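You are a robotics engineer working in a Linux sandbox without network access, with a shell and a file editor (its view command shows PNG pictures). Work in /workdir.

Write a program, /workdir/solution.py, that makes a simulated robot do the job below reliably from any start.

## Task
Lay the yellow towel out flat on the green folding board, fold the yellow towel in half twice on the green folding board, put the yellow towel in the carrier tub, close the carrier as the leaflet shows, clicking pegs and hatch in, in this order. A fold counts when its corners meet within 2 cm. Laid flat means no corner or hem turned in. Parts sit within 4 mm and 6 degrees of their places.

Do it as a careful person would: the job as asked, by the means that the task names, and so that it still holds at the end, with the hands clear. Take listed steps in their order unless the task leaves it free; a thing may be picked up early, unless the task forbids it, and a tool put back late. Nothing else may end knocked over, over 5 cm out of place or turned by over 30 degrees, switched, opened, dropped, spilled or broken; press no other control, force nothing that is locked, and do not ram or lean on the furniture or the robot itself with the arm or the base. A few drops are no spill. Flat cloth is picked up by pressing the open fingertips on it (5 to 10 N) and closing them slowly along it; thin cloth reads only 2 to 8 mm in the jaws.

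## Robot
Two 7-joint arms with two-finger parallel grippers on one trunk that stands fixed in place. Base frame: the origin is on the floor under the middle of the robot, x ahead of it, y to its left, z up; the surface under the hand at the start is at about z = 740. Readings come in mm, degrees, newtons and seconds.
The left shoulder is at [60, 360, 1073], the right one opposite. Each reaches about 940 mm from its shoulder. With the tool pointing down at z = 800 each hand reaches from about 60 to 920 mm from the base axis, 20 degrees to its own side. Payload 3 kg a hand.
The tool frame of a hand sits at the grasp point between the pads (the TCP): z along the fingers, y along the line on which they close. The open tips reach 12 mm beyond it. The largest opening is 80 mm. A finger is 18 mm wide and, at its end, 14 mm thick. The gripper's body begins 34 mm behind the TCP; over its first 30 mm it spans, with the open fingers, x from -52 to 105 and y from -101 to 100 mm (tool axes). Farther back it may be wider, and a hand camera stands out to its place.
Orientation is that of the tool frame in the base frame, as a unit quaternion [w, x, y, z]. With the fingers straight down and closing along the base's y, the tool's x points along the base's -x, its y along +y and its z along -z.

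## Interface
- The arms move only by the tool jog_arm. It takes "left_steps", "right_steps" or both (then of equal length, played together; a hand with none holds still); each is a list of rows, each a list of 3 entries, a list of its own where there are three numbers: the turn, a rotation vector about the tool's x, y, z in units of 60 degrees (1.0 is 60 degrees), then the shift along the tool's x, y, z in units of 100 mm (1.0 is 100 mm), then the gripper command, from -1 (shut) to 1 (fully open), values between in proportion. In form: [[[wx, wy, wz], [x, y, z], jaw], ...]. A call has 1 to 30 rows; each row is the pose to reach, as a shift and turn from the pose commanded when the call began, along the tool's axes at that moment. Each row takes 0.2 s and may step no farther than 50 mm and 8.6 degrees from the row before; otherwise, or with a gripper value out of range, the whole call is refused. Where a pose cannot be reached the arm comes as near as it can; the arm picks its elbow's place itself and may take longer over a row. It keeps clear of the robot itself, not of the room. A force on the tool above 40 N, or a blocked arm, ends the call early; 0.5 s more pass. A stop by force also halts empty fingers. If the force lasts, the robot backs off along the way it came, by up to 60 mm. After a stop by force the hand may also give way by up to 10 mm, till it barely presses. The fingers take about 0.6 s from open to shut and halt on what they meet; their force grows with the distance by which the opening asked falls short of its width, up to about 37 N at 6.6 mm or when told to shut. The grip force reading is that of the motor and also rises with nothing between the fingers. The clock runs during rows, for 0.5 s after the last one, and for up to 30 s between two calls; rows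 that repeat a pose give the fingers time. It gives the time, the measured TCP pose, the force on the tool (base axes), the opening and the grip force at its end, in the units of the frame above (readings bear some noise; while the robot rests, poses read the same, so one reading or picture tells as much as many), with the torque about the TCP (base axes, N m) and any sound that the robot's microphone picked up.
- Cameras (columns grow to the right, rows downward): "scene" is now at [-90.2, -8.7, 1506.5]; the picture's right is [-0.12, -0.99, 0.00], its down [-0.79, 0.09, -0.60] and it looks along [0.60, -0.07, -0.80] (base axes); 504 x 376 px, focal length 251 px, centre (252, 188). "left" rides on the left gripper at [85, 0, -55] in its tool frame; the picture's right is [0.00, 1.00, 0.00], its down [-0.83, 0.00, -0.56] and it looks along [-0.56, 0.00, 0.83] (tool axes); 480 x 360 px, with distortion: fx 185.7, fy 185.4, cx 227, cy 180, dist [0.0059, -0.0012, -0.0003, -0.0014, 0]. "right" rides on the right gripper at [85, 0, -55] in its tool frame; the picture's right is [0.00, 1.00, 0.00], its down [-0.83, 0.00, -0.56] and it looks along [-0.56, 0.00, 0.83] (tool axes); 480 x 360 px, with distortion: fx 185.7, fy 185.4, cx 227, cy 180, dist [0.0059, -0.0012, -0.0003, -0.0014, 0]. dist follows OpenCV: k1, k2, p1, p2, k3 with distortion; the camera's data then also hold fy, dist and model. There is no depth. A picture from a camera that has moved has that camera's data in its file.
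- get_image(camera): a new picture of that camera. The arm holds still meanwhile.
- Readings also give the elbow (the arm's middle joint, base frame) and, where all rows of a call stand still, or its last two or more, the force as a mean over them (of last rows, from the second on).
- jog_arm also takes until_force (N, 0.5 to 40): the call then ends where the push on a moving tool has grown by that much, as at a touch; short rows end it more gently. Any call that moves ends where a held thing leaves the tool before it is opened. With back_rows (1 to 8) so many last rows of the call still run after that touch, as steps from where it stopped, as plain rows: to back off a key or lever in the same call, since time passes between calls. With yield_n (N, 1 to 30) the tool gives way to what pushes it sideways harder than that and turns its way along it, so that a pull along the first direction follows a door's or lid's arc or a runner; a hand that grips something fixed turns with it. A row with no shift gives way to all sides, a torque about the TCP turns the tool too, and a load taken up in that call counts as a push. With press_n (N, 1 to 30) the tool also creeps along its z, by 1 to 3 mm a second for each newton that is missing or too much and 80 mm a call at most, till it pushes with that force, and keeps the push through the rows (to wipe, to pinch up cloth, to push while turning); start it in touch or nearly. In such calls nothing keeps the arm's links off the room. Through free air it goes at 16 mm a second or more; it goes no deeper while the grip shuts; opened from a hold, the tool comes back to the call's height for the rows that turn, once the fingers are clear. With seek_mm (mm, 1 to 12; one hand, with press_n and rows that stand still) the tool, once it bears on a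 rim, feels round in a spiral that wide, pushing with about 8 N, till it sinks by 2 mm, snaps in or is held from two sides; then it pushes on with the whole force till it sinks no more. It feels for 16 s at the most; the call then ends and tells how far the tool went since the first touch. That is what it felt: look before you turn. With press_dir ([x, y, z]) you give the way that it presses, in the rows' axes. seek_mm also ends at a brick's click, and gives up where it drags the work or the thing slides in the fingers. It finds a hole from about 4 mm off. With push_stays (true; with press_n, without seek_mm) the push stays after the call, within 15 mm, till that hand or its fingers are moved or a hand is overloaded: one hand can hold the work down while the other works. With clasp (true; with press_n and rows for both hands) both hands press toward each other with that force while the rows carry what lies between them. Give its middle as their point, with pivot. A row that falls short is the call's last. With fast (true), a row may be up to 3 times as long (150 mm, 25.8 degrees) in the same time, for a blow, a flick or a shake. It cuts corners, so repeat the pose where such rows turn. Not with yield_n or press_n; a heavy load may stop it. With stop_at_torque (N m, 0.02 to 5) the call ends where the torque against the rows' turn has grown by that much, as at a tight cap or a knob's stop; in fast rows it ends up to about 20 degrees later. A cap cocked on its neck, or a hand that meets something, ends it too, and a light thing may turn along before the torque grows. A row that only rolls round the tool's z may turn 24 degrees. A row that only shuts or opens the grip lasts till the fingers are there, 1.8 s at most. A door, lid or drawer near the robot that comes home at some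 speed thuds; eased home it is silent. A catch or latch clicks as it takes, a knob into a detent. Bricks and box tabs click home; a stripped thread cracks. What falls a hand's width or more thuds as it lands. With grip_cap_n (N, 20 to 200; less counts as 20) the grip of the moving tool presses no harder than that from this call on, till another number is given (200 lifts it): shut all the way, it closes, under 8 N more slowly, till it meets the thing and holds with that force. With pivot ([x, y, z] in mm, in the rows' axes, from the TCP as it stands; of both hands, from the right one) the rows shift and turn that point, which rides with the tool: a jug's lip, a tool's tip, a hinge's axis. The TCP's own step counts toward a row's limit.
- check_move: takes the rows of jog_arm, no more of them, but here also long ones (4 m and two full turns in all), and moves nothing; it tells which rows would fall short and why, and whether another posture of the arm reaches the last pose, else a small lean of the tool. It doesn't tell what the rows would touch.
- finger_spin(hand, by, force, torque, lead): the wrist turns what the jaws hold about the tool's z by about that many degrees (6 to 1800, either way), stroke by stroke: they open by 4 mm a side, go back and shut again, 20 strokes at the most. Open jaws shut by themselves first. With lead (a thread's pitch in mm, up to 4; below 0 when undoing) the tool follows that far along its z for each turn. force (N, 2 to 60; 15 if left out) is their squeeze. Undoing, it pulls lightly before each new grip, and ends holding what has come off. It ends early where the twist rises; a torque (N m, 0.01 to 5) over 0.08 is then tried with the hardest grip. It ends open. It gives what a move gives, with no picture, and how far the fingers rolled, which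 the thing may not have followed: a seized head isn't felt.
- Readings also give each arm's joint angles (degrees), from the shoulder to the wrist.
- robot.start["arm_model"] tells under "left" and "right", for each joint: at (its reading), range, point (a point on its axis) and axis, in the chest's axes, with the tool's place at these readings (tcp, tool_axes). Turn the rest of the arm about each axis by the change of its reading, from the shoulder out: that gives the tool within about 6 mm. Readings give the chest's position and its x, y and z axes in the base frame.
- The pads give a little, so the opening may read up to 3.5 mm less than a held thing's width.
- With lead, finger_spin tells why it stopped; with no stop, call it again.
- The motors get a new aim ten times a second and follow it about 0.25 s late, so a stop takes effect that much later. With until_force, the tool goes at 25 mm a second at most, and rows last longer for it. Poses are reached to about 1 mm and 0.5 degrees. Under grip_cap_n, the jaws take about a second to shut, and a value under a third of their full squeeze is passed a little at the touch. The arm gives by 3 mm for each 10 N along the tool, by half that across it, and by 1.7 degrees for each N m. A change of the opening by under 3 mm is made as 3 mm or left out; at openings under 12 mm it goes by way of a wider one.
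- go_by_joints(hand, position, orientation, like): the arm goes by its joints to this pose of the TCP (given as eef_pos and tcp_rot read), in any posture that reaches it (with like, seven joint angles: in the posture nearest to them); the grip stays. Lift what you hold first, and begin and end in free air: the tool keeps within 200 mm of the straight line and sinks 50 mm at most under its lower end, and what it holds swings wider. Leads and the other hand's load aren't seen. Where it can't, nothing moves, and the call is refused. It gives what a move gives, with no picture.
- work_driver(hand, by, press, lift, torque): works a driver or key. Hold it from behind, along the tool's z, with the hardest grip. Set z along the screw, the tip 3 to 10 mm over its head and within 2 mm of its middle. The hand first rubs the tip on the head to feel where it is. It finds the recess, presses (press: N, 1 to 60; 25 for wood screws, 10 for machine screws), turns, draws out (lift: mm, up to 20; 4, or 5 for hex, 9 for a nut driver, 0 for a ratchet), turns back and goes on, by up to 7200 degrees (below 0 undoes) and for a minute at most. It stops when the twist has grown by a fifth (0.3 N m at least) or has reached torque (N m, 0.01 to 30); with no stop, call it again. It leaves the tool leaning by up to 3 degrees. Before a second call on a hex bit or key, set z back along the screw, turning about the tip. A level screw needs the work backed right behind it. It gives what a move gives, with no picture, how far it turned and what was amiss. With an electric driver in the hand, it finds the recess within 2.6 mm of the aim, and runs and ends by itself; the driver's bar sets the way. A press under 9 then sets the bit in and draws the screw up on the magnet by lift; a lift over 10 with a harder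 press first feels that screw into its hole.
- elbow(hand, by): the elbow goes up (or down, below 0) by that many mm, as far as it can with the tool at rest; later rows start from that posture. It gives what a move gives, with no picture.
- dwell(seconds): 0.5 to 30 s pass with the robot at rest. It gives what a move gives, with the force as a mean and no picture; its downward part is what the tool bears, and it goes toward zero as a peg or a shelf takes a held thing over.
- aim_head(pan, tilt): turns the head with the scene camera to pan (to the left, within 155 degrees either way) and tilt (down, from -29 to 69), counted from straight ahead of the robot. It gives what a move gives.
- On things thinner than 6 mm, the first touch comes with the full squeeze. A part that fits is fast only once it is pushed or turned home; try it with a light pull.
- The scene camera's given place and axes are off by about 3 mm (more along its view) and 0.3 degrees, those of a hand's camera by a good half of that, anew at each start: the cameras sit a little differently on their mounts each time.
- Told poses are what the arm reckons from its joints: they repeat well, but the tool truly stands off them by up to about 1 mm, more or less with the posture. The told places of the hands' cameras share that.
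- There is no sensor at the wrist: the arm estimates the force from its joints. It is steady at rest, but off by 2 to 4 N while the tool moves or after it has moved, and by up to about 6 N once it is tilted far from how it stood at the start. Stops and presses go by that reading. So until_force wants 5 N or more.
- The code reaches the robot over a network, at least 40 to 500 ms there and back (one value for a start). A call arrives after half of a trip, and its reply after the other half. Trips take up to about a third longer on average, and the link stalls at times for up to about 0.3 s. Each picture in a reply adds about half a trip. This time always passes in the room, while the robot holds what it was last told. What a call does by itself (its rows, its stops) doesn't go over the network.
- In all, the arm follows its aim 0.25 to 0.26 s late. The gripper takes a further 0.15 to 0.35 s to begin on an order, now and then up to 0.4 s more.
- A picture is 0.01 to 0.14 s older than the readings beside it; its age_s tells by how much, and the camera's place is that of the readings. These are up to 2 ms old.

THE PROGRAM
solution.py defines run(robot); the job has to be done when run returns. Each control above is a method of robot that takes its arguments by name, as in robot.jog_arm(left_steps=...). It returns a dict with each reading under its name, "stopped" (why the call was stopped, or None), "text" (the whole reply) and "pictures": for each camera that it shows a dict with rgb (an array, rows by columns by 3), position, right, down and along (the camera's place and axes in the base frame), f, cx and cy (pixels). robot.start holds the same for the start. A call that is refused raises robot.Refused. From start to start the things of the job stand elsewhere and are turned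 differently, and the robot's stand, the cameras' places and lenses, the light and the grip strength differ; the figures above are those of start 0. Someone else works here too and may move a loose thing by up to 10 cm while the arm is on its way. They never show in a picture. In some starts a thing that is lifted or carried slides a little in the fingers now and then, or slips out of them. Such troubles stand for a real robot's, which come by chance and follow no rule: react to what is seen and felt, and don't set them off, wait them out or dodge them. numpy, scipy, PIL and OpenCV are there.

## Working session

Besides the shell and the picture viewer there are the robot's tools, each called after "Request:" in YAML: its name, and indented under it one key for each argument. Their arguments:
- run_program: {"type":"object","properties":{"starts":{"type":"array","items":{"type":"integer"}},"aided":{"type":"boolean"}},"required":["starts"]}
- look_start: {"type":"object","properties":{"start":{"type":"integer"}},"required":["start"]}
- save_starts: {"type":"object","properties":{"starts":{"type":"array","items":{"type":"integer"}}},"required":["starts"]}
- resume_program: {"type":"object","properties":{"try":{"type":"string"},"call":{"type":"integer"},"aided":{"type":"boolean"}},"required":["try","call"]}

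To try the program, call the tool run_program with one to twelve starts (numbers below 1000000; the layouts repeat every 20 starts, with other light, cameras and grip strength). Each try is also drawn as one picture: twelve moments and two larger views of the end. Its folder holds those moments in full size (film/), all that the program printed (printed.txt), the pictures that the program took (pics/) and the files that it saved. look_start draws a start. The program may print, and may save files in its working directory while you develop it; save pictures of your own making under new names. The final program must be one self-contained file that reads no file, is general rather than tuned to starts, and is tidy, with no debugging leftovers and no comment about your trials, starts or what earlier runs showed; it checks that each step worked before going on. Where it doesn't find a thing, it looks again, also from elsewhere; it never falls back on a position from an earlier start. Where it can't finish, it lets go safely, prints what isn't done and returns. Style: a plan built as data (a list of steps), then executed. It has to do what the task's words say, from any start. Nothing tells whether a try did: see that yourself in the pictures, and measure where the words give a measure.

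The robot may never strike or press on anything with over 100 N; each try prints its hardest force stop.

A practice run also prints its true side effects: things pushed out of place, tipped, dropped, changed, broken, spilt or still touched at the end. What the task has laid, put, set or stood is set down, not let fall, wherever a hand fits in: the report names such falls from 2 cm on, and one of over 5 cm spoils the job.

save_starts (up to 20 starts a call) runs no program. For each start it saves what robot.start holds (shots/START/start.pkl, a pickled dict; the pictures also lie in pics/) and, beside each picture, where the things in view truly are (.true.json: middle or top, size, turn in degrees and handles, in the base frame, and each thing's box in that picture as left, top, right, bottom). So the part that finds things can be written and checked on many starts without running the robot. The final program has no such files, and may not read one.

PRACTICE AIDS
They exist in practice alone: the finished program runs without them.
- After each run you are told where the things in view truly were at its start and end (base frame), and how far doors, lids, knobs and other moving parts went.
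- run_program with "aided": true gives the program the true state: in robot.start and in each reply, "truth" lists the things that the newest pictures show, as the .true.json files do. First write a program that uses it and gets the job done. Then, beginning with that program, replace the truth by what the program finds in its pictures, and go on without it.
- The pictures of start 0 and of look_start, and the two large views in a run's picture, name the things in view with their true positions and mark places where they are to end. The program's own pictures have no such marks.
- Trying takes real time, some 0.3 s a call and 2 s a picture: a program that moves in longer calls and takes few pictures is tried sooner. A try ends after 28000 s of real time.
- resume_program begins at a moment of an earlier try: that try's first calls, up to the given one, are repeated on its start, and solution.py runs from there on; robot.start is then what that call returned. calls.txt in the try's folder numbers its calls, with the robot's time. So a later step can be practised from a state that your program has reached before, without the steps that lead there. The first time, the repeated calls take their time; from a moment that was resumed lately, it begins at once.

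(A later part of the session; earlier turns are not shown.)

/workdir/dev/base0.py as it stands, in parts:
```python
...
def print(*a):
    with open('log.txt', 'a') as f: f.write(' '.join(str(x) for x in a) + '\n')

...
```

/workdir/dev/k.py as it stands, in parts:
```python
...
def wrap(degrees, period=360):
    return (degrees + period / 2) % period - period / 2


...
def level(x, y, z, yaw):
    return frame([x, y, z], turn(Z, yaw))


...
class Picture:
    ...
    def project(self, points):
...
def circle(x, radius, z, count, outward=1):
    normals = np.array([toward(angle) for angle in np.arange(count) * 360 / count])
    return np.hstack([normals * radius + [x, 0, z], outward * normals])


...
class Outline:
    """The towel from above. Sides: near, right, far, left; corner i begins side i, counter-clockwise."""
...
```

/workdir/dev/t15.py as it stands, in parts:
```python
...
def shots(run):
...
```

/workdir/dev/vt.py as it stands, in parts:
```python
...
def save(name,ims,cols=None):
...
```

Request:
run_program:
  starts: [40,41,42,43,44,45,52,53,54]
  aided: true

```text
start 40: the program ran to its end; ended at 330 s after 155 calls; force stops 2, the hardest at 40 N; side effects: none; picture: runs/036_start40/film.png
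truly, at the start (base frame, mm): yellow towel middle [444.0, 5.0, 764.0], its own corners [[580.0, -128.0, 759.0], [565.0, 176.0, 759.0], [404.0, 37.0, 764.0], [322.0, -129.0, 759.0]], 77% lying open; green folding board top [422.0, -27.0, 756.0], turned 90.0 degrees; carrier tub top [448.0, 328.0, 744.0], turned -90.0 degrees; carrier cover middle [465.0, -421.0, 795.0], turned 179.0 degrees; drinking bottle middle [643.0, 28.0, 757.0], turned 43.0 degrees; cover peg middle [653.0, 325.0, 750.0], turned 34.0 degrees; cover peg middle [649.0, 112.0, 750.0], turned 96.0 degrees; feeding hatch middle [657.0, -285.0, 776.0], turned 102.0 degrees; peg block middle [635.0, 213.0, 751.0], turned -90.0 degrees; carrier tub middle [448.0, 328.0, 771.0], turned -90.0 degrees; bottle block middle [650.0, -253.0, 757.0], turned -78.0 degrees; leaflet middle [813.0, 35.0, 873.0], turned -90.0 degrees; green folding board middle [422.0, -27.0, 748.0], turned -90.0 degrees
truly, at the end (base frame, mm): yellow towel middle [453.0, 316.0, 763.0], its own corners [[529.0, 374.0, 771.0], [529.0, 369.0, 747.0], [535.0, 379.0, 751.0], [541.0, 372.0, 766.0]], 22% lying open; green folding board top [422.0, -27.0, 756.0], turned 90.0 degrees; carrier tub top [448.0, 328.0, 744.0], turned -90.0 degrees; carrier cover middle [465.0, -421.0, 795.0], turned 179.0 degrees; drinking bottle middle [643.0, 28.0, 757.0], turned 43.0 degrees; cover peg middle [653.0, 325.0, 750.0], turned 34.0 degrees; cover peg middle [649.0, 112.0, 750.0], turned 96.0 degrees; feeding hatch middle [657.0, -285.0, 776.0], turned 102.0 degrees; carrier tub middle [448.0, 328.0, 771.0], turned -90.0 degrees; peg block middle [635.0, 213.0, 751.0], turned -90.0 degrees; green folding board middle [422.0, -27.0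, 748.0], turned -90.0 degrees; leaflet middle [813.0, 35.0, 873.0], turned -90.0 degrees
truly, parts that move: door lever turns from 0 (shut) to 40 (open) degrees: -0 at the start, -0 to -0 on the way, -0 at the end

start 41: the program ran to its end; ended at 358 s after 176 calls; force stops 0; side effects: none; picture: runs/036_start41/film.png
truly, at the start (base frame, mm): yellow towel middle [541.0, -67.0, 764.0], its own corners [[672.0, -204.0, 759.0], [666.0, 101.0, 759.0], [501.0, -34.0, 764.0], [415.0, -198.0, 759.0]], 77% lying open; green folding board top [533.0, -50.0, 756.0], turned 90.0 degrees; carrier tub top [548.0, 278.0, 744.0], turned -90.0 degrees; carrier cover middle [488.0, -441.0, 795.0], turned -1.0 degrees; drinking bottle middle [801.0, -411.0, 757.0], turned 103.0 degrees; cover peg middle [838.0, 141.0, 750.0], turned 162.0 degrees; cover peg middle [725.0, -134.0, 750.0], turned 121.0 degrees; feeding hatch middle [745.0, -279.0, 776.0], turned 97.0 degrees; carrier tub middle [548.0, 278.0, 771.0], turned -90.0 degrees; peg block middle [735.0, 163.0, 751.0], turned -90.0 degrees; bottle block middle [741.0, -246.0, 757.0], turned -83.0 degrees; green folding board middle [533.0, -50.0, 748.0], turned -90.0 degrees
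truly, at the end (base frame, mm): yellow towel middle [555.0, 269.0, 764.0], its own corners [[632.0, 345.0, 752.0], [620.0, 324.0, 747.0], [628.0, 328.0, 753.0], [638.0, 332.0, 757.0]], 23% lying open; green folding board top [533.0, -50.0, 756.0], turned 90.0 degrees; carrier tub top [548.0, 278.0, 744.0], turned -90.0 degrees; carrier cover middle [488.0, -441.0, 795.0], turned -1.0 degrees; drinking bottle middle [801.0, -411.0, 757.0], turned 103.0 degrees; cover peg middle [838.0, 141.0, 750.0], turned 162.0 degrees; feeding hatch middle [745.0, -279.0, 776.0], turned 97.0 degrees; carrier tub middle [548.0, 278.0, 771.0], turned -90.0 degrees; peg block middle [735.0, 163.0, 751.0], turned -90.0 degrees; green folding board middle [533.0, -50.0, 748.0], turned -90.0 degrees
truly, parts that move: door lever turns from 0 (shut) to 40 (open) degrees: -0 at the start, -0 to -0 on the way, -0 at the end

start 42: the program ran to its end; ended at 363 s after 164 calls; force stops 0; side effects: none; picture: runs/036_start42/film.png
truly, at the start (base frame, mm): yellow towel middle [579.0, 70.0, 764.0], its own corners [[714.0, -64.0, 759.0], [702.0, 240.0, 759.0], [539.0, 103.0, 764.0], [456.0, -63.0, 759.0]], 78% lying open; green folding board top [588.0, 98.0, 756.0], turned 90.0 degrees; carrier tub top [598.0, 428.0, 744.0], turned -90.0 degrees; carrier cover middle [598.0, -237.0, 795.0], turned -90.0 degrees; drinking bottle middle [780.0, 149.0, 757.0], turned 172.0 degrees; cover peg middle [837.0, 356.0, 750.0], turned -93.0 degrees; cover peg middle [813.0, 236.0, 750.0], turned -111.0 degrees; feeding hatch middle [791.0, -150.0, 776.0], turned 93.0 degrees; carrier tub middle [598.0, 428.0, 771.0], turned -90.0 degrees; green folding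 board middle [588.0, 98.0, 748.0], turned -90.0 degrees; bottle block middle [790.0, -117.0, 757.0], turned -87.0 degrees; peg block middle [785.0, 313.0, 751.0], turned -90.0 degrees
truly, at the end (base frame, mm): yellow towel middle [607.0, 422.0, 766.0], its own corners [[686.0, 489.0, 784.0], [673.0, 485.0, 747.0], [685.0, 484.0, 770.0], [688.0, 487.0, 778.0]], 21% lying open; green folding board top [588.0, 98.0, 756.0], turned 90.0 degrees; carrier tub top [598.0, 428.0, 744.0], turned -90.0 degrees; carrier cover middle [550.0, -257.0, 795.0], turned -90.0 degrees; drinking bottle middle [780.0, 149.0, 757.0], turned 172.0 degrees; cover peg middle [837.0, 356.0, 750.0], turned -93.0 degrees; feeding hatch middle [791.0, -150.0, 776.0], turned 93.0 degrees; carrier tub middle [598.0, 428.0, 771.0], turned -90.0 degrees; peg block middle [785.0, 313.0, 751.0], turned -90.0 degrees; green folding board middle [588.0, 98.0, 748.0], turned -90.0 degrees
Could not make room for the second fold: the cover has moved.

start 43: the program ran to its end; ended at 436 s after 218 calls; force stops 4, the hardest at 40 N; side effects: none; picture: runs/036_start43/film.png
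truly, at the start (base frame, mm): yellow towel middle [494.0, -95.0, 764.0], its own corners [[630.0, -228.0, 758.0], [615.0, 76.0, 759.0], [454.0, -63.0, 764.0], [372.0, -229.0, 759.0]], 77% lying open; green folding board top [470.0, -97.0, 756.0], turned 89.0 degrees; carrier tub top [498.0, 228.0, 744.0], turned -90.0 degrees; carrier cover middle [474.0, -508.0, 795.0], turned -167.0 degrees; drinking bottle middle [687.0, -255.0, 790.0], turned -97.0 degrees; cover peg middle [694.0, 270.0, 750.0], turned 6.0 degrees; cover peg middle [772.0, 200.0, 750.0], turned 0.0 degrees; feeding hatch middle [679.0, -325.0, 776.0], turned 83.0 degrees; peg block middle [685.0, 113.0, 751.0], turned -90.0 degrees; carrier tub middle [498.0, 228.0, 771.0], turned -90.0 degrees; bottle block middle [683.0, -293.0, 757.0], turned -97.0 degrees; green folding board middle [470.0, -97.0, 748.0], turned -91.0 degrees; leaflet middle [847.0, -102.0, 873.0], turned -87.0 degrees
truly, at the end (base frame, mm): yellow towel middle [493.0, 212.0, 761.0], its own corners [[570.0, 279.0, 776.0], [573.0, 259.0, 750.0], [583.0, 266.0, 757.0], [583.0, 270.0, 770.0]], 24% lying open; green folding board top [470.0, -97.0, 756.0], turned 89.0 degrees; carrier tub top [498.0, 228.0, 744.0], turned -90.0 degrees; carrier cover middle [474.0, -508.0, 795.0], turned -167.0 degrees; drinking bottle middle [687.0, -255.0, 790.0], turned -97.0 degrees; cover peg middle [694.0, 270.0, 750.0], turned 6.0 degrees; cover peg middle [772.0, 200.0, 750.0], turned 0.0 degrees; feeding hatch middle [679.0, -325.0, 776.0], turned 83.0 degrees; carrier tub middle [498.0, 228.0, 771.0], turned -90.0 degrees; peg block middle [685.0, 113.0, 751.0], turned -90.0 degrees; green folding board middle [470.0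, -97.0, 748.0], turned -91.0 degrees; leaflet middle [847.0, -102.0, 873.0], turned -87.0 degrees
truly, parts that move: door lever turns from 0 (shut) to 40 (open) degrees: -0 at the start, -0 to -0 on the way, -0 at the end

start 44: the program ran to its end; ended at 368 s after 185 calls; force stops 0; side effects: none; picture: runs/036_start44/film.png
truly, at the start (base frame, mm): yellow towel middle [529.0, -53.0, 764.0], its own corners [[666.0, -185.0, 759.0], [649.0, 119.0, 759.0], [489.0, -21.0, 764.0], [408.0, -188.0, 759.0]], 78% lying open; green folding board top [525.0, -53.0, 756.0], turned 92.0 degrees; carrier tub top [548.0, 278.0, 744.0], turned -90.0 degrees; carrier cover middle [505.0, -449.0, 795.0], turned 102.0 degrees; drinking bottle middle [767.0, -143.0, 757.0], turned 58.0 degrees; cover peg middle [756.0, 49.0, 750.0], turned 151.0 degrees; cover peg middle [740.0, -12.0, 750.0], turned -149.0 degrees; feeding hatch middle [751.0, -320.0, 776.0], turned 94.0 degrees; carrier tub middle [548.0, 278.0, 771.0], turned -90.0 degrees; bottle block middle [748.0, -287.0, 757.0], turned -86.0 degrees; green folding board middle [525.0, -53.0, 748.0], turned -88.0 degrees; peg block middle [735.0, 163.0, 751.0], turned -90.0 degrees; leaflet middle [913.0, -80.0, 873.0], turned -92.0 degrees
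truly, at the end (base frame, mm): yellow towel middle [534.0, 268.0, 763.0], its own corners [[627.0, 360.0, 755.0], [573.0, 235.0, 795.0], [624.0, 336.0, 747.0], [625.0, 342.0, 752.0]], 24% lying open; green folding board top [525.0, -53.0, 756.0], turned 92.0 degrees; carrier tub top [548.0, 278.0, 744.0], turned -90.0 degrees; carrier cover middle [505.0, -449.0, 795.0], turned 102.0 degrees; drinking bottle middle [767.0, -143.0, 757.0], turned 58.0 degrees; cover peg middle [756.0, 49.0, 750.0], turned 151.0 degrees; cover peg middle [740.0, -12.0, 750.0], turned -149.0 degrees; feeding hatch middle [751.0, -320.0, 776.0], turned 94.0 degrees; carrier tub middle [548.0, 278.0, 771.0], turned -90.0 degrees; peg block middle [735.0, 163.0, 751.0], turned -90.0 degrees; green folding board middle [525.0, -53.0, 748.0], turned -88.0 degrees
truly, parts that move: door lever turns from 0 (shut) to 40 (open) degrees: -0 at the start, -0 to -0 on the way, -0 at the end

start 45: the program ran to its end; ended at 314 s after 146 calls; force stops 0; side effects: none; picture: runs/036_start45/film.png
truly, at the start (base frame, mm): yellow towel middle [594.0, 105.0, 764.0], its own corners [[730.0, -28.0, 759.0], [715.0, 277.0, 759.0], [554.0, 137.0, 764.0], [472.0, -29.0, 759.0]], 77% lying open; green folding board top [588.0, 98.0, 756.0], turned 90.0 degrees; carrier tub top [598.0, 428.0, 744.0], turned -90.0 degrees; carrier cover middle [615.0, -294.0, 795.0], turned 4.0 degrees; drinking bottle middle [777.0, 82.0, 757.0], turned -165.0 degrees; cover peg middle [819.0, 425.0, 750.0], turned -57.0 degrees; cover peg middle [803.0, -1.0, 750.0], turned -20.0 degrees; feeding hatch middle [790.0, -156.0, 776.0], turned 92.0 degrees; carrier tub middle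 [598.0, 428.0, 771.0], turned -90.0 degrees; bottle block middle [789.0, -123.0, 757.0], turned -88.0 degrees; peg block middle [785.0, 313.0, 751.0], turned -90.0 degrees; green folding board middle [588.0, 98.0, 748.0], turned -90.0 degrees
truly, at the end (base frame, mm): yellow towel middle [603.0, 420.0, 764.0], its own corners [[681.0, 487.0, 760.0], [660.0, 485.0, 747.0], [677.0, 483.0, 747.0], [685.0, 482.0, 749.0]], 22% lying open; green folding board top [588.0, 98.0, 756.0], turned 90.0 degrees; carrier tub top [598.0, 428.0, 744.0], turned -90.0 degrees; carrier cover middle [531.0, -299.0, 795.0], turned -5.0 degrees; drinking bottle middle [777.0, 82.0, 757.0], turned -165.0 degrees; cover peg middle [819.0, 425.0, 750.0], turned -57.0 degrees; feeding hatch middle [790.0, -156.0, 776.0], turned 92.0 degrees; carrier tub middle [598.0, 428.0, 771.0], turned -90.0 degrees; peg block middle [785.0, 313.0, 751.0], turned -90.0 degrees; green folding board middle [588.0, 98.0, 748.0], turned -90.0 degrees

start 52: the program crashed; ended at 758 s after 326 calls; force stops 3, the hardest at 40 N; side effects: none; picture: runs/036_start52/film.png
truly, at the start (base frame, mm): yellow towel middle [594.0, 55.0, 764.0], its own corners [[730.0, -78.0, 759.0], [715.0, 226.0, 759.0], [554.0, 87.0, 764.0], [472.0, -79.0, 759.0]], 77% lying open; green folding board top [569.0, 47.0, 756.0], turned 90.0 degrees; carrier tub top [598.0, 378.0, 744.0], turned -90.0 degrees; carrier cover middle [594.0, -311.0, 795.0], turned -88.0 degrees; drinking bottle middle [766.0, 85.0, 757.0], turned -18.0 degrees; cover peg middle [833.0, 81.0, 750.0], turned 85.0 degrees; cover peg middle [849.0, 354.0, 750.0], turned 71.0 degrees; feeding hatch middle [807.0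, -169.0, 776.0], turned 90.0 degrees; carrier tub middle [598.0, 378.0, 771.0], turned -90.0 degrees; peg block middle [785.0, 263.0, 751.0], turned -90.0 degrees; green folding board middle [569.0, 47.0, 748.0], turned -90.0 degrees; bottle block middle [807.0, -136.0, 757.0], turned -90.0 degrees
truly, at the end (base frame, mm): yellow towel middle [598.0, 50.0, 761.0], its own corners [[744.0, -76.0, 756.0], [720.0, 225.0, 759.0], [467.0, 218.0, 759.0], [494.0, -136.0, 759.0]], 94% lying open; green folding board top [569.0, 47.0, 756.0], turned 90.0 degrees; carrier tub top [598.0, 378.0, 744.0], turned -90.0 degrees; carrier cover middle [594.0, -311.0, 795.0], turned -88.0 degrees; drinking bottle middle [766.0, 85.0, 757.0], turned -18.0 degrees; cover peg middle [833.0, 81.0, 750.0], turned 85.0 degrees; cover peg middle [849.0, 354.0, 750.0], turned 71.0 degrees; feeding hatch middle [807.0, -169.0, 776.0], turned 90.0 degrees; green folding board middle [569.0, 47.0, 748.0], turned -90.0 degrees; bottle block middle [807.0, -136.0, 757.0], turned -90.0 degrees; peg block middle [785.0, 263.0, 751.0], turned -90.0 degrees; leaflet middle [968.0, 54.0, 873.0], turned -93.0 degrees; carrier tub middle [598.0, 378.0, 771.0], turned -90.0 degrees
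Could not lay the towel out flat on the board: the towel does not come to lie flat.
Traceback (most recent call last):
  File "solution.py", line 1914, in run
    left = job.execute(PLAN[:9])
  File "solution.py", line 1790, in execute
    trouble = self.attempt(getattr(getattr(self, step.worker), step.action), *step.arguments)
  File "solution.py", line 1773, in attempt
    action(*arguments)
    ~~~~~~^^^^^^^^^^^^
  File "solution.py", line 1232, in lay_flat
    flap, short = shape.flap(), np.array([LONG, WIDE, LONG, WIDE]) - shape.lengths()
                  ~~~~~~~~~~^^
  File "solution.py", line 1054, in flap
    slope, _ = np.polyfit(side @ way, side @ self.left, 1)
               ~~~~~~~~~~^^^^^^^^^^^^^^^^^^^^^^^^^^^^^^^^^
TypeError: expected non-empty vector for x

start 53: the program ran to its end; ended at 473 s after 200 calls; force stops 0; side effects: none; picture: runs/036_start53/film.png
truly, at the start (base frame, mm): yellow towel middle [437.0, -14.0, 764.0], its own corners [[574.0, -146.0, 759.0], [557.0, 158.0, 759.0], [397.0, 18.0, 764.0], [316.0, -149.0, 759.0]], 78% lying open; green folding board top [433.0, 7.0, 756.0], turned 89.0 degrees; carrier tub top [448.0, 328.0, 744.0], turned -90.0 degrees; carrier cover middle [435.0, -385.0, 795.0], turned 175.0 degrees; drinking bottle middle [640.0, -365.0, 757.0], turned -96.0 degrees; cover peg middle [665.0, 61.0, 750.0], turned -74.0 degrees; cover peg middle [638.0, -62.0, 750.0], turned -62.0 degrees; feeding hatch middle [647.0, -241.0, 776.0], turned 94.0 degrees; bottle block middle [644.0, -208.0, 757.0], turned -86.0 degrees; peg block middle [635.0, 213.0, 751.0], turned -90.0 degrees; carrier tub middle [448.0, 328.0, 771.0], turned -90.0 degrees; green folding board middle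 [433.0, 7.0, 748.0], turned -91.0 degrees; leaflet middle [813.0, -38.0, 873.0], turned -86.0 degrees
truly, at the end (base frame, mm): yellow towel middle [450.0, 322.0, 765.0], its own corners [[526.0, 405.0, 752.0], [517.0, 369.0, 751.0], [525.0, 385.0, 755.0], [529.0, 390.0, 760.0]], 22% lying open; green folding board top [433.0, 7.0, 756.0], turned 89.0 degrees; carrier tub top [448.0, 328.0, 744.0], turned -90.0 degrees; carrier cover middle [435.0, -385.0, 795.0], turned 175.0 degrees; drinking bottle middle [640.0, -365.0, 757.0], turned -96.0 degrees; cover peg middle [665.0, 61.0, 750.0], turned -74.0 degrees; feeding hatch middle [647.0, -241.0, 776.0], turned 94.0 degrees; carrier tub middle [448.0, 328.0, 771.0], turned -90.0 degrees; peg block middle [635.0, 213.0, 751.0], turned -90.0 degrees; green folding board middle [433.0, 7.0, 748.0], turned -91.0 degrees
truly, parts that move: door lever turns from 0 (shut) to 40 (open) degrees: -0 at the start, -0 to -0 on the way, -0 at the end

start 54: the program ran to its end; ended at 294 s after 143 calls; force stops 0; side effects: none; picture: runs/036_start54/film.png
truly, at the start (base frame, mm): yellow towel middle [542.0, 79.0, 764.0], its own corners [[674.0, -58.0, 759.0], [667.0, 247.0, 759.0], [502.0, 112.0, 764.0], [416.0, -52.0, 759.0]], 77% lying open; green folding board top [538.0, 98.0, 756.0], turned 90.0 degrees; carrier tub top [548.0, 428.0, 744.0], turned -90.0 degrees; carrier cover middle [537.0, -267.0, 795.0], turned -94.0 degrees; drinking bottle middle [741.0, 155.0, 757.0], turned -9.0 degrees; cover peg middle [783.0, 56.0, 750.0], turned 1.0 degrees; cover peg middle [735.0, -28.0, 750.0], turned -106.0 degrees; feeding hatch middle [757.0, -187.0, 776.0], turned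 86.0 degrees; carrier tub middle [548.0, 428.0, 771.0], turned -90.0 degrees; green folding board middle [538.0, 98.0, 748.0], turned -90.0 degrees; peg block middle [735.0, 313.0, 751.0], turned -90.0 degrees; bottle block middle [759.0, -154.0, 757.0], turned -94.0 degrees
truly, at the end (base frame, mm): yellow towel middle [543.0, 424.0, 765.0], its own corners [[613.0, 495.0, 781.0], [615.0, 486.0, 747.0], [617.0, 503.0, 755.0], [624.0, 498.0, 774.0]], 22% lying open; green folding board top [538.0, 98.0, 756.0], turned 90.0 degrees; carrier tub top [548.0, 428.0, 744.0], turned -90.0 degrees; carrier cover middle [537.0, -267.0, 795.0], turned -94.0 degrees; drinking bottle middle [741.0, 155.0, 757.0], turned -9.0 degrees; cover peg middle [783.0, 56.0, 750.0], turned 1.0 degrees; feeding hatch middle [757.0, -187.0, 776.0], turned 86.0 degrees; carrier tub middle [548.0, 428.0, 771.0], turned -90.0 degrees; peg block middle [735.0, 313.0, 751.0], turned -90.0 degrees; green folding board middle [538.0, 98.0, 748.0], turned -90.0 degrees
```

```bash
cd /workdir; for s in 40 41 42 43 44 45 53 54; do echo "-- $s"; awk '/== fold the towel in half [0-9]/{f=1} f' runs/036_start$s/log.txt | grep -e TRUE -e VARIANT -e SNAP -e TROUBLE -e LAYERS| cut -c1-120 | uniq | sed 's/TRUE2 B .* T-B/T-B/; s/LAYERS \[[^]]*\]/L/; s/ \[[0-9.,-]*\.[0-9]*\] / /' | awk '/T-B/{printf "%s ", $0; next} {print}' | sed 's/  */ /g'; done
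```

```text
-- 40
 T-B [[13,11],[-4,13]] L 19.5 10.4 -3.4 10.6
 T-B [[-1,11],[1,13]] L 1.3 9.5 3.4 10.1
 T-B [[-5,2],[-11,22]] TRUE4 BL [403,141,759] TL [-5,2,6] TR [0,7,12] BR [-6,-6,17] GAP 14.3
VARIANT (24, 6) /workdir/runs/036_start40
 TRUE4 BL [403,141,759] TL [-5,2,6] TR [0,7,12] BR [-6,-6,17] GAP 14.3
SNAP pressed z 768.4 op 79.7 [19,0,-9] [23,-2,-3] [24,5,3] [19,-10,8]
SNAP shut z 768.4 op 8.4 [18,2,-10] [20,2,5] [17,3,19] [20,-5,25]
SNAP low z 805.5 op 8.4 [18,2,-11] [20,1,4] [16,4,20] [16,-7,28]
SNAP high z 1026.1 op 8.1 [18,1,-11] [20,1,5] [16,4,20] [10,-4,30]
 TRUE4 BL [378,287,1001] TL [4,2,17] TR [-4,-7,42] BR [-14,-13,43] GAP 23.4
 TRUE4 BL [529,369,747] TL [6,10,4] TR [12,3,19] BR [0,5,24] GAP 12.4
-- 41
 T-B [[18,11],[-5,17]] L 18.4 9.3 -2.6 13.7
 T-B [[4,11],[-6,17]] L 4.5 9.6 -3.0 13.3
 T-B [[4,11],[-1,16]] L 3.2 9.5 1.4 13.5
 T-B [[1,0],[-13,17]] TRUE4 BL [450,93,759] TL [-1,1,9] TR [-2,6,15] BR [-7,-4,19] GAP 11.2
VARIANT (32, 6) /workdir/runs/036_start41
 TRUE4 BL [450,93,759] TL [-1,1,9] TR [-2,6,15] BR [-7,-4,19] GAP 11.2
SNAP pressed z 772.1 op 79.9 [24,3,-13] [25,3,-6] [28,6,1] [30,-16,-5]
SNAP shut z 770.8 op 12.6 [19,-1,-12] [25,-1,1] [27,0,9] [28,-9,1]
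SNAP low z 805.8 op 12.2 [17,0,-19] [25,0,1] [28,0,9] [28,-9,1]
SNAP high z 1021.9 op 12.2 [17,1,-19] [24,-1,1] [28,0,9] [28,-8,2]
 TRUE4 BL [479,238,988] TL [3,6,16] TR [8,9,27] BR [2,17,21] GAP 17.1
 TRUE4 BL [620,324,747] TL [8,4,6] TR [18,8,10] BR [12,21,5] GAP 24.2
-- 42
 T-B [[18,14],[-6,16]] L 17.7 8.9 -3.0 12.5
 T-B [[8,14],[-5,16]] L 7.1 10.0 -2.6 12.9
TROUBLE Trouble('the cover has moved') 
 T-B [[6,4],[-16,17]] TRUE4 BL [506,237,759] TL [7,5,7] TR [7,10,13] BR [5,5,18] GAP 12.2
VARIANT (28, 6) /workdir/runs/036_start42
 TRUE4 BL [506,237,759] TL [7,5,7] TR [7,10,13] BR [5,5,18] GAP 12.2
SNAP pressed z 770.2 op 80.1 [24,-7,-11] [23,1,-5] [26,3,1] [25,-2,7]
SNAP shut z 770.6 op 8.8 [23,-1,-11] [19,6,13] [16,10,18] [22,1,29]
SNAP low z 806.9 op 8.8 [23,-2,-12] [18,5,12] [16,10,17] [18,0,30]
SNAP high z 1027.9 op 8.8 [23,-1,-12] [19,6,13] [16,10,18] [15,-2,31]
 TRUE4 BL [529,392,995] TL [4,-5,28] TR [8,-11,33] BR [-4,-3,47] GAP 14.4
 TRUE4 BL [673,485,747] TL [12,-1,23] TR [15,2,31] BR [13,4,37] GAP 15.1
-- 43
 T-B [[18,7],[19,9]] L 22.0 9.6 18.5 3.8
 T-B [[4,7],[9,9]] L 21.3 9.7 14.6 3.2
 T-B [[-8,5],[3,8]] L 11.8 9.7 2.1 4.9
 T-B [[-5,10],[2,13]] L 15.8 9.9 5.1 11.1
 T-B [[-11,8],[1,14]] L 9.4 9.8 2.4 11.5
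 T-B [[-10,4],[-7,25]] TRUE4 BL [426,56,759] TL [-10,5,6] TR [-14,4,11] BR [-20,-2,16] GAP 20.1
VARIANT (24, 6) /workdir/runs/036_start43
 TRUE4 BL [426,56,759] TL [-10,5,6] TR [-14,4,11] BR [-20,-2,16] GAP 20.1
SNAP pressed z 768.1 op 80.0 [7,16,-9] [18,14,-4] [21,11,2] [22,3,7]
SNAP shut z 768.3 op 7.0 [3,0,-9] [15,1,-4] [13,-1,6] [17,-2,23]
SNAP low z 805.7 op 7.0 [3,-1,-10] [14,1,-4] [13,-1,6] [15,-5,26]
SNAP high z 1032.2 op 7.0 [3,0,-9] [15,1,-4] [14,-1,6] [6,4,27]
 TRUE4 BL [414,172,1008] TL [8,9,-1] TR [4,6,24] BR [-13,-8,40] GAP 27.0
 TRUE4 BL [573,259,750] TL [10,7,7] TR [10,11,20] BR [-3,20,26] GAP 20.2
-- 44
 T-B [[18,8],[16,11]] L 19.5 11.2 19.0 4.1
 T-B [[5,8],[5,11]] L 11.2 9.4 8.9 6.2
 T-B [[6,12],[5,17]] L 10.9 9.4 10.7 9.5
 T-B [[4,3],[-2,21]] TRUE4 BL [438,92,759] TL [4,3,5] TR [6,8,12] BR [-7,-1,17] GAP 15.8
 TRUE4 BL [438,92,759] TL [10,4,6] TR [12,9,12] BR [-1,0,17] GAP 15.8
VARIANT (32, 6) /workdir/runs/036_start44
 TRUE4 BL [438,92,759] TL [10,4,6] TR [12,9,12] BR [-1,0,17] GAP 15.8
SNAP pressed z 774.3 op 79.9 [30,1,-15] [26,11,-9] [27,18,-3] [31,1,1]
SNAP shut z 775.0 op 10.4 [29,-11,-16] [24,-5,-4] [23,6,6] [29,-1,21]
SNAP low z 809.2 op 10.0 [37,-8,-50] [25,-5,-4] [23,6,6] [28,-2,21]
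SNAP high z 1027.6 op 10.0 [66,6,-208] [25,-5,-4] [23,6,6] [28,-2,21]
 TRUE1 [[488,240],[491,231],[490,237],[527,170]]
 TRUE1 [[624,336],[625,342],[627,360],[573,235]]
-- 45
 T-B [[19,13],[-1,14]] L 18.6 9.4 1.3 13.3
 T-B [[8,14],[-1,14]] L 6.8 9.9 -0.3 12.6
 T-B [[4,3],[-13,15]] TRUE4 BL [500,243,759] TL [4,3,5] TR [5,8,12] BR [0,-2,18] GAP 11.2
VARIANT (28, 6) /workdir/runs/036_start45
 TRUE4 BL [500,243,759] TL [4,3,5] TR [5,8,12] BR [0,-2,18] GAP 11.2
SNAP pressed z 770.8 op 79.8 [25,-3,-12] [25,3,-6] [27,8,0] [26,-3,6]
SNAP shut z 768.5 op 9.0 [16,0,-9] [21,-5,8] [22,-3,13] [22,-4,26]
SNAP low z 805.6 op 9.0 [16,0,-10] [21,-5,7] [22,-3,12] [20,-5,27]
SNAP high z 1024.3 op 9.0 [16,1,-9] [21,-4,8] [21,-2,13] [16,-5,30]
 TRUE4 BL [529,386,1000] TL [3,7,14] TR [4,6,24] BR [-4,0,41] GAP 10.0
 TRUE4 BL [660,485,747] TL [17,-2,0] TR [25,-3,2] BR [21,2,13] GAP 25.2
-- 53
 T-B [[15,7],[15,9]] L 23.3 9.3 16.3 4.6
 T-B [[0,5],[5,10]] L 17.8 9.9 9.3 5.7
 T-B [[-8,9],[5,16]] L 13.8 9.9 10.2 8.7
 T-B [[-11,9],[5,16]] L 9.1 10.3 9.2 9.5
 T-B [[-10,4],[-2,24]] TRUE4 BL [415,146,759] TL [-10,4,5] TR [-14,4,11] BR [-23,-4,15] GAP 23.3
VARIANT (32, 6) /workdir/runs/036_start53
 TRUE4 BL [415,146,759] TL [-10,4,5] TR [-14,4,11] BR [-23,-4,15] GAP 23.3
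SNAP pressed z 773.1 op 79.8 [15,17,-15] [24,15,-10] [26,14,-5] [34,-5,-7]
SNAP shut z 770.6 op 13.8 [13,-1,-11] [27,6,-4] [27,5,1] [33,-9,-2]
SNAP low z 807.5 op 13.8 [14,-1,-11] [27,7,-5] [28,5,1] [32,-9,-2]
SNAP high z 1028.6 op 13.6 [13,-1,-12] [27,6,-5] [27,5,1] [32,-9,-2]
 TRUE4 BL [371,279,999] TL [13,6,2] TR [17,6,12] BR [15,17,10] GAP 22.7
 TRUE4 BL [517,369,751] TL [8,16,4] TR [12,21,9] BR [9,36,1] GAP 37.1
-- 54
 T-B [[-3,7],[-4,10]] L -1.5 8.9 -3.2 8.3
 T-B [[-5,7],[1,10]] L -1.6 9.6 1.1 8.0
 T-B [[-7,0],[0,3]] TRUE4 BL [459,234,759] TL [-7,1,8] TR [4,6,14] BR [-2,-7,19] GAP 14.3
VARIANT (28, 6) /workdir/runs/036_start54
 TRUE4 BL [459,234,759] TL [-7,1,8] TR [4,6,14] BR [-2,-7,19] GAP 14.3
SNAP pressed z 772.8 op 79.6 [26,-1,-14] [30,-5,-8] [27,6,-2] [22,-8,5]
SNAP shut z 773.2 op 11.8 [18,2,-9] [24,-9,2] [21,0,18] [18,-8,24]
SNAP low z 809.5 op 11.6 [19,2,-9] [24,-10,2] [20,0,19] [16,-6,26]
SNAP high z 1030.3 op 11.6 [19,2,-9] [24,-9,2] [20,0,18] [13,-6,27]
 TRUE4 BL [479,382,1001] TL [-2,12,13] TR [1,-1,28] BR [-12,-5,39] GAP 19.7
 TRUE4 BL [615,486,747] TL [2,17,8] TR [9,12,27] BR [-2,9,34] GAP 17.1
```

```bash
cd /workdir; grep -v '^#' runs/036_start52/log.txt | grep -v '^    |' | cut -c1-170 | head -70
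```

```text
== find the things 0
== lay the towel out flat on the board 9
SHAPE [[464,127],[472,-81],[720,-122],[718,250]] len [208,252,372,282] blunt [2.3,1.1,0.3,0.3] hid 0.0 area 72.2
   TRUE1 [[554,87],[472,-79],[730,-78],[715,226]]
FLAP [582.,83.8,759.7] [459.6,252.7,759.7]
SHAPE [[465,130],[472,-81],[721,-122],[718,250]] len [212,252,372,280] blunt [2.4,1.1,0.2,0.3] hid 0.0 area 73.2
   TRUE1 [[551,96],[473,-79],[730,-78],[715,226]]
FLAP [575.8,93.7,759.7] [459.9,247.5,759.7]
SHAPE [[466,134],[472,-80],[721,-122],[718,250]] len [215,252,372,277] blunt [2.4,1.1,0.3,0.3] hid 0.0 area 73.6
   TRUE1 [[548,102],[473,-79],[730,-79],[716,226]]
FLAP [576.3,97.8,759.7] [459.6,249.4,759.7]
SHAPE [[467,129],[473,-81],[721,-122],[718,250]] len [210,251,372,279] blunt [2.2,1.1,0.3,0.3] hid 0.0 area 72.6
   TRUE1 [[555,93],[473,-79],[731,-79],[716,226]]
FLAP [579.7,81.5,759.7] [459.8,249.3,759.7]
SHAPE [[468,130],[473,-81],[721,-122],[718,250]] len [211,252,372,277] blunt [2.3,1.1,0.3,0.3] hid 0.6 area 73.0
   TRUE1 [[555,97],[473,-79],[731,-79],[716,226]]
FLAP [579.7,87.1,759.7] [459.6,248.9,759.7]
SHAPE [[467,132],[473,-81],[721,-122],[718,250]] len [214,251,372,277] blunt [2.3,1.1,0.3,0.3] hid 0.0 area 73.1
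   TRUE1 [[552,103],[474,-79],[731,-79],[717,226]]
FLAP [580.2,92.2,759.7] [459.8,250.,759.7]
SHAPE [[470,136],[474,-81],[721,-122],[718,250]] len [218,250,372,273] blunt [2.9,1.1,0.3,0.3] hid 0.0 area 74.0
   TRUE1 [[549,111],[474,-80],[732,-79],[717,226]]
FLAP [577.1,106.9,759.7] [459.8,249.3,759.7]
SHAPE [[469,138],[474,-81],[721,-122],[718,250]] len [220,250,372,272] blunt [2.9,1.1,0.3,0.3] hid 0.0 area 74.5
   TRUE1 [[550,115],[474,-80],[732,-79],[717,225]]
FLAP [575.1,110.2,759.7] [459.6,247.8,759.7]
SHAPE [[468,131],[474,-82],[721,-123],[718,250]] len [213,250,373,277] blunt [2.6,1.1,0.3,0.2] hid 0.0 area 73.6
   TRUE1 [[557,104],[474,-80],[732,-80],[718,225]]
FLAP [584.4,101.4,759.7] [459.8,249.3,759.7]
SHAPE [[469,136],[474,-81],[721,-123],[718,250]] len [217,250,373,273] blunt [3.1,1.2,0.2,0.2] hid 0.0 area 74.4
   TRUE1 [[553,112],[475,-80],[732,-80],[718,225]]
FLAP [581.3,106.6,759.7] [459.9,250.,759.7]
TROUBLE Trouble('the towel does not come to lie flat') 
== lay the towel out flat on the board 181
SHAPE [[470,130],[474,-81],[721,-124],[718,250]] len [212,250,374,276] blunt [3.1,1.1,0.2,0.3] hid 0.0 area 73.6
   TRUE1 [[559,106],[475,-80],[732,-80],[718,225]]
FLAP [592.3,102.8,759.7] [459.9,251.6,759.7]
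SHAPE [[471,136],[474,-82],[721,-123],[718,250]] len [217,250,373,272] blunt [4.3,1.1,0.2,0.3] hid 0.0 area 74.5
   TRUE1 [[556,117],[475,-80],[732,-80],[718,225]]
FLAP [587.5,117.8,759.7] [459.9,251.4,759.7]
SHAPE [[470,129],[474,-81],[721,-123],[718,250]] len [211,250,373,275] blunt [3.2,1.1,0.3,0.2] hid 0.9 area 73.7
   TRUE1 [[562,112],[475,-80],[733,-80],[719,225]]
FLAP [595.3,111.8,759.7] [459.8,250.6,759.7]
SHAPE [[463,218],[474,-82],[721,-123],[718,250]] len [300,250,373,257] blunt [1.2,1.1,0.3,0.2] hid 0.8 area 79.7
   TRUE1 [[466,219],[475,-80],[733,-80],[719,225]]
CORNER 1 1 55.5
SHAPE [[464,218],[483,-136],[721,-126],[718,250]] len [355,238,376,256] blunt [1.3,1.1,0.2,0.3] hid 0.0 area 85.8
   TRUE1 [[466,218],[485,-135],[733,-80],[719,224]]
CORNER 2 2 20.5
SHAPE [[464,219],[484,-136],[721,-131],[718,250]] len [355,237,381,256] blunt [1.2,1.1,0.2,0.3] hid 0.0 area 86.3
   TRUE1 [[466,218],[486,-135],[736,-81],[719,224]]
CORNER 2 2 21.3
SHAPE [[464,218],[485,-136],[721,-130],[718,250]] len [355,236,380,256] blunt [1.2,1.2,0.2,0.3] hid 0.0 area 86.3
   TRUE1 [[466,218],[486,-135],[736,-81],[719,224]]
CORNER 2 2 21.9
SHAPE [[464,218],[485,-135],[721,-129],[718,250]] len [354,236,379,256] blunt [1.3,1.2,0.2,0.3] hid 0.0 area 86.3
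   TRUE1 [[466,218],[486,-135],[736,-81],[720,224]]
CORNER 2 2 22.5
SHAPE [[464,218],[488,-137],[721,-130],[718,250]] len [356,233,380,256] blunt [1.2,1.2,0.2,0.3] hid 0.0 area 86.8
   TRUE1 [[467,218],[490,-136],[740,-78],[720,225]]
CORNER 2 2 25.1
SHAPE [[464,218],[492,-137],[721,-129],[718,250]] len [356,229,379,255] blunt [1.2,1.2,0.2,0.3] hid 0.0 area 86.9
   TRUE1 [[467,218],[494,-136],[744,-76],[720,225]]
```

```bash
cd /workdir/dev; cat > t38.py <<'E'
import sys,glob; from k import *; from t15 import shots,tr; import vt
ims=[]
for a in sys.argv[1:]:
    r,ns=a.split(':'); S=shots(r)
    for n in ns.split(','):
        _,p,d=S[int(n[1:])] if n[0]=='i' else [s for s in S if s[0]==int(n)][0]
        b=tr(d,'green folding board'); B=level(*b['centre'][:2],740,wrap(b['yaw']+90,180)); o=Outline(p,B,(150,205),759.7)
        im=(p.rgb*p.white-4).clip(0,255).astype(np.uint8); im=cv2.resize(im,None,fx=1.6,fy=1.6,interpolation=cv2.INTER_CUBIC)
        for q in p.project(o.rim)[::3]: cv2.circle(im,tuple((q*1.6).astype(int).tolist()),1,(255,0,0),-1)
        ims.append(im[::-1,::-1].copy()); w=p.chroma@[1,-1]; print(p.white)
        ims.append(cv2.resize((np.clip((w+0.1)/0.4,0,1)*255).astype(np.uint8),None,fx=1.6,fy=1.6)[::-1,::-1].copy())
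vt.save('a',ims,2)
E
python3 t38.py 036_start52:i3; grep -m8 -n picture ../runs/036_start52/log.txt
```

```text
[1. 1. 1.]
5:#4 picture scene
7:#6 picture left
10:#9 picture right
15:#13 picture left
35:#30 picture left
55:#47 picture left
76:#65 picture left
96:#82 picture left
```

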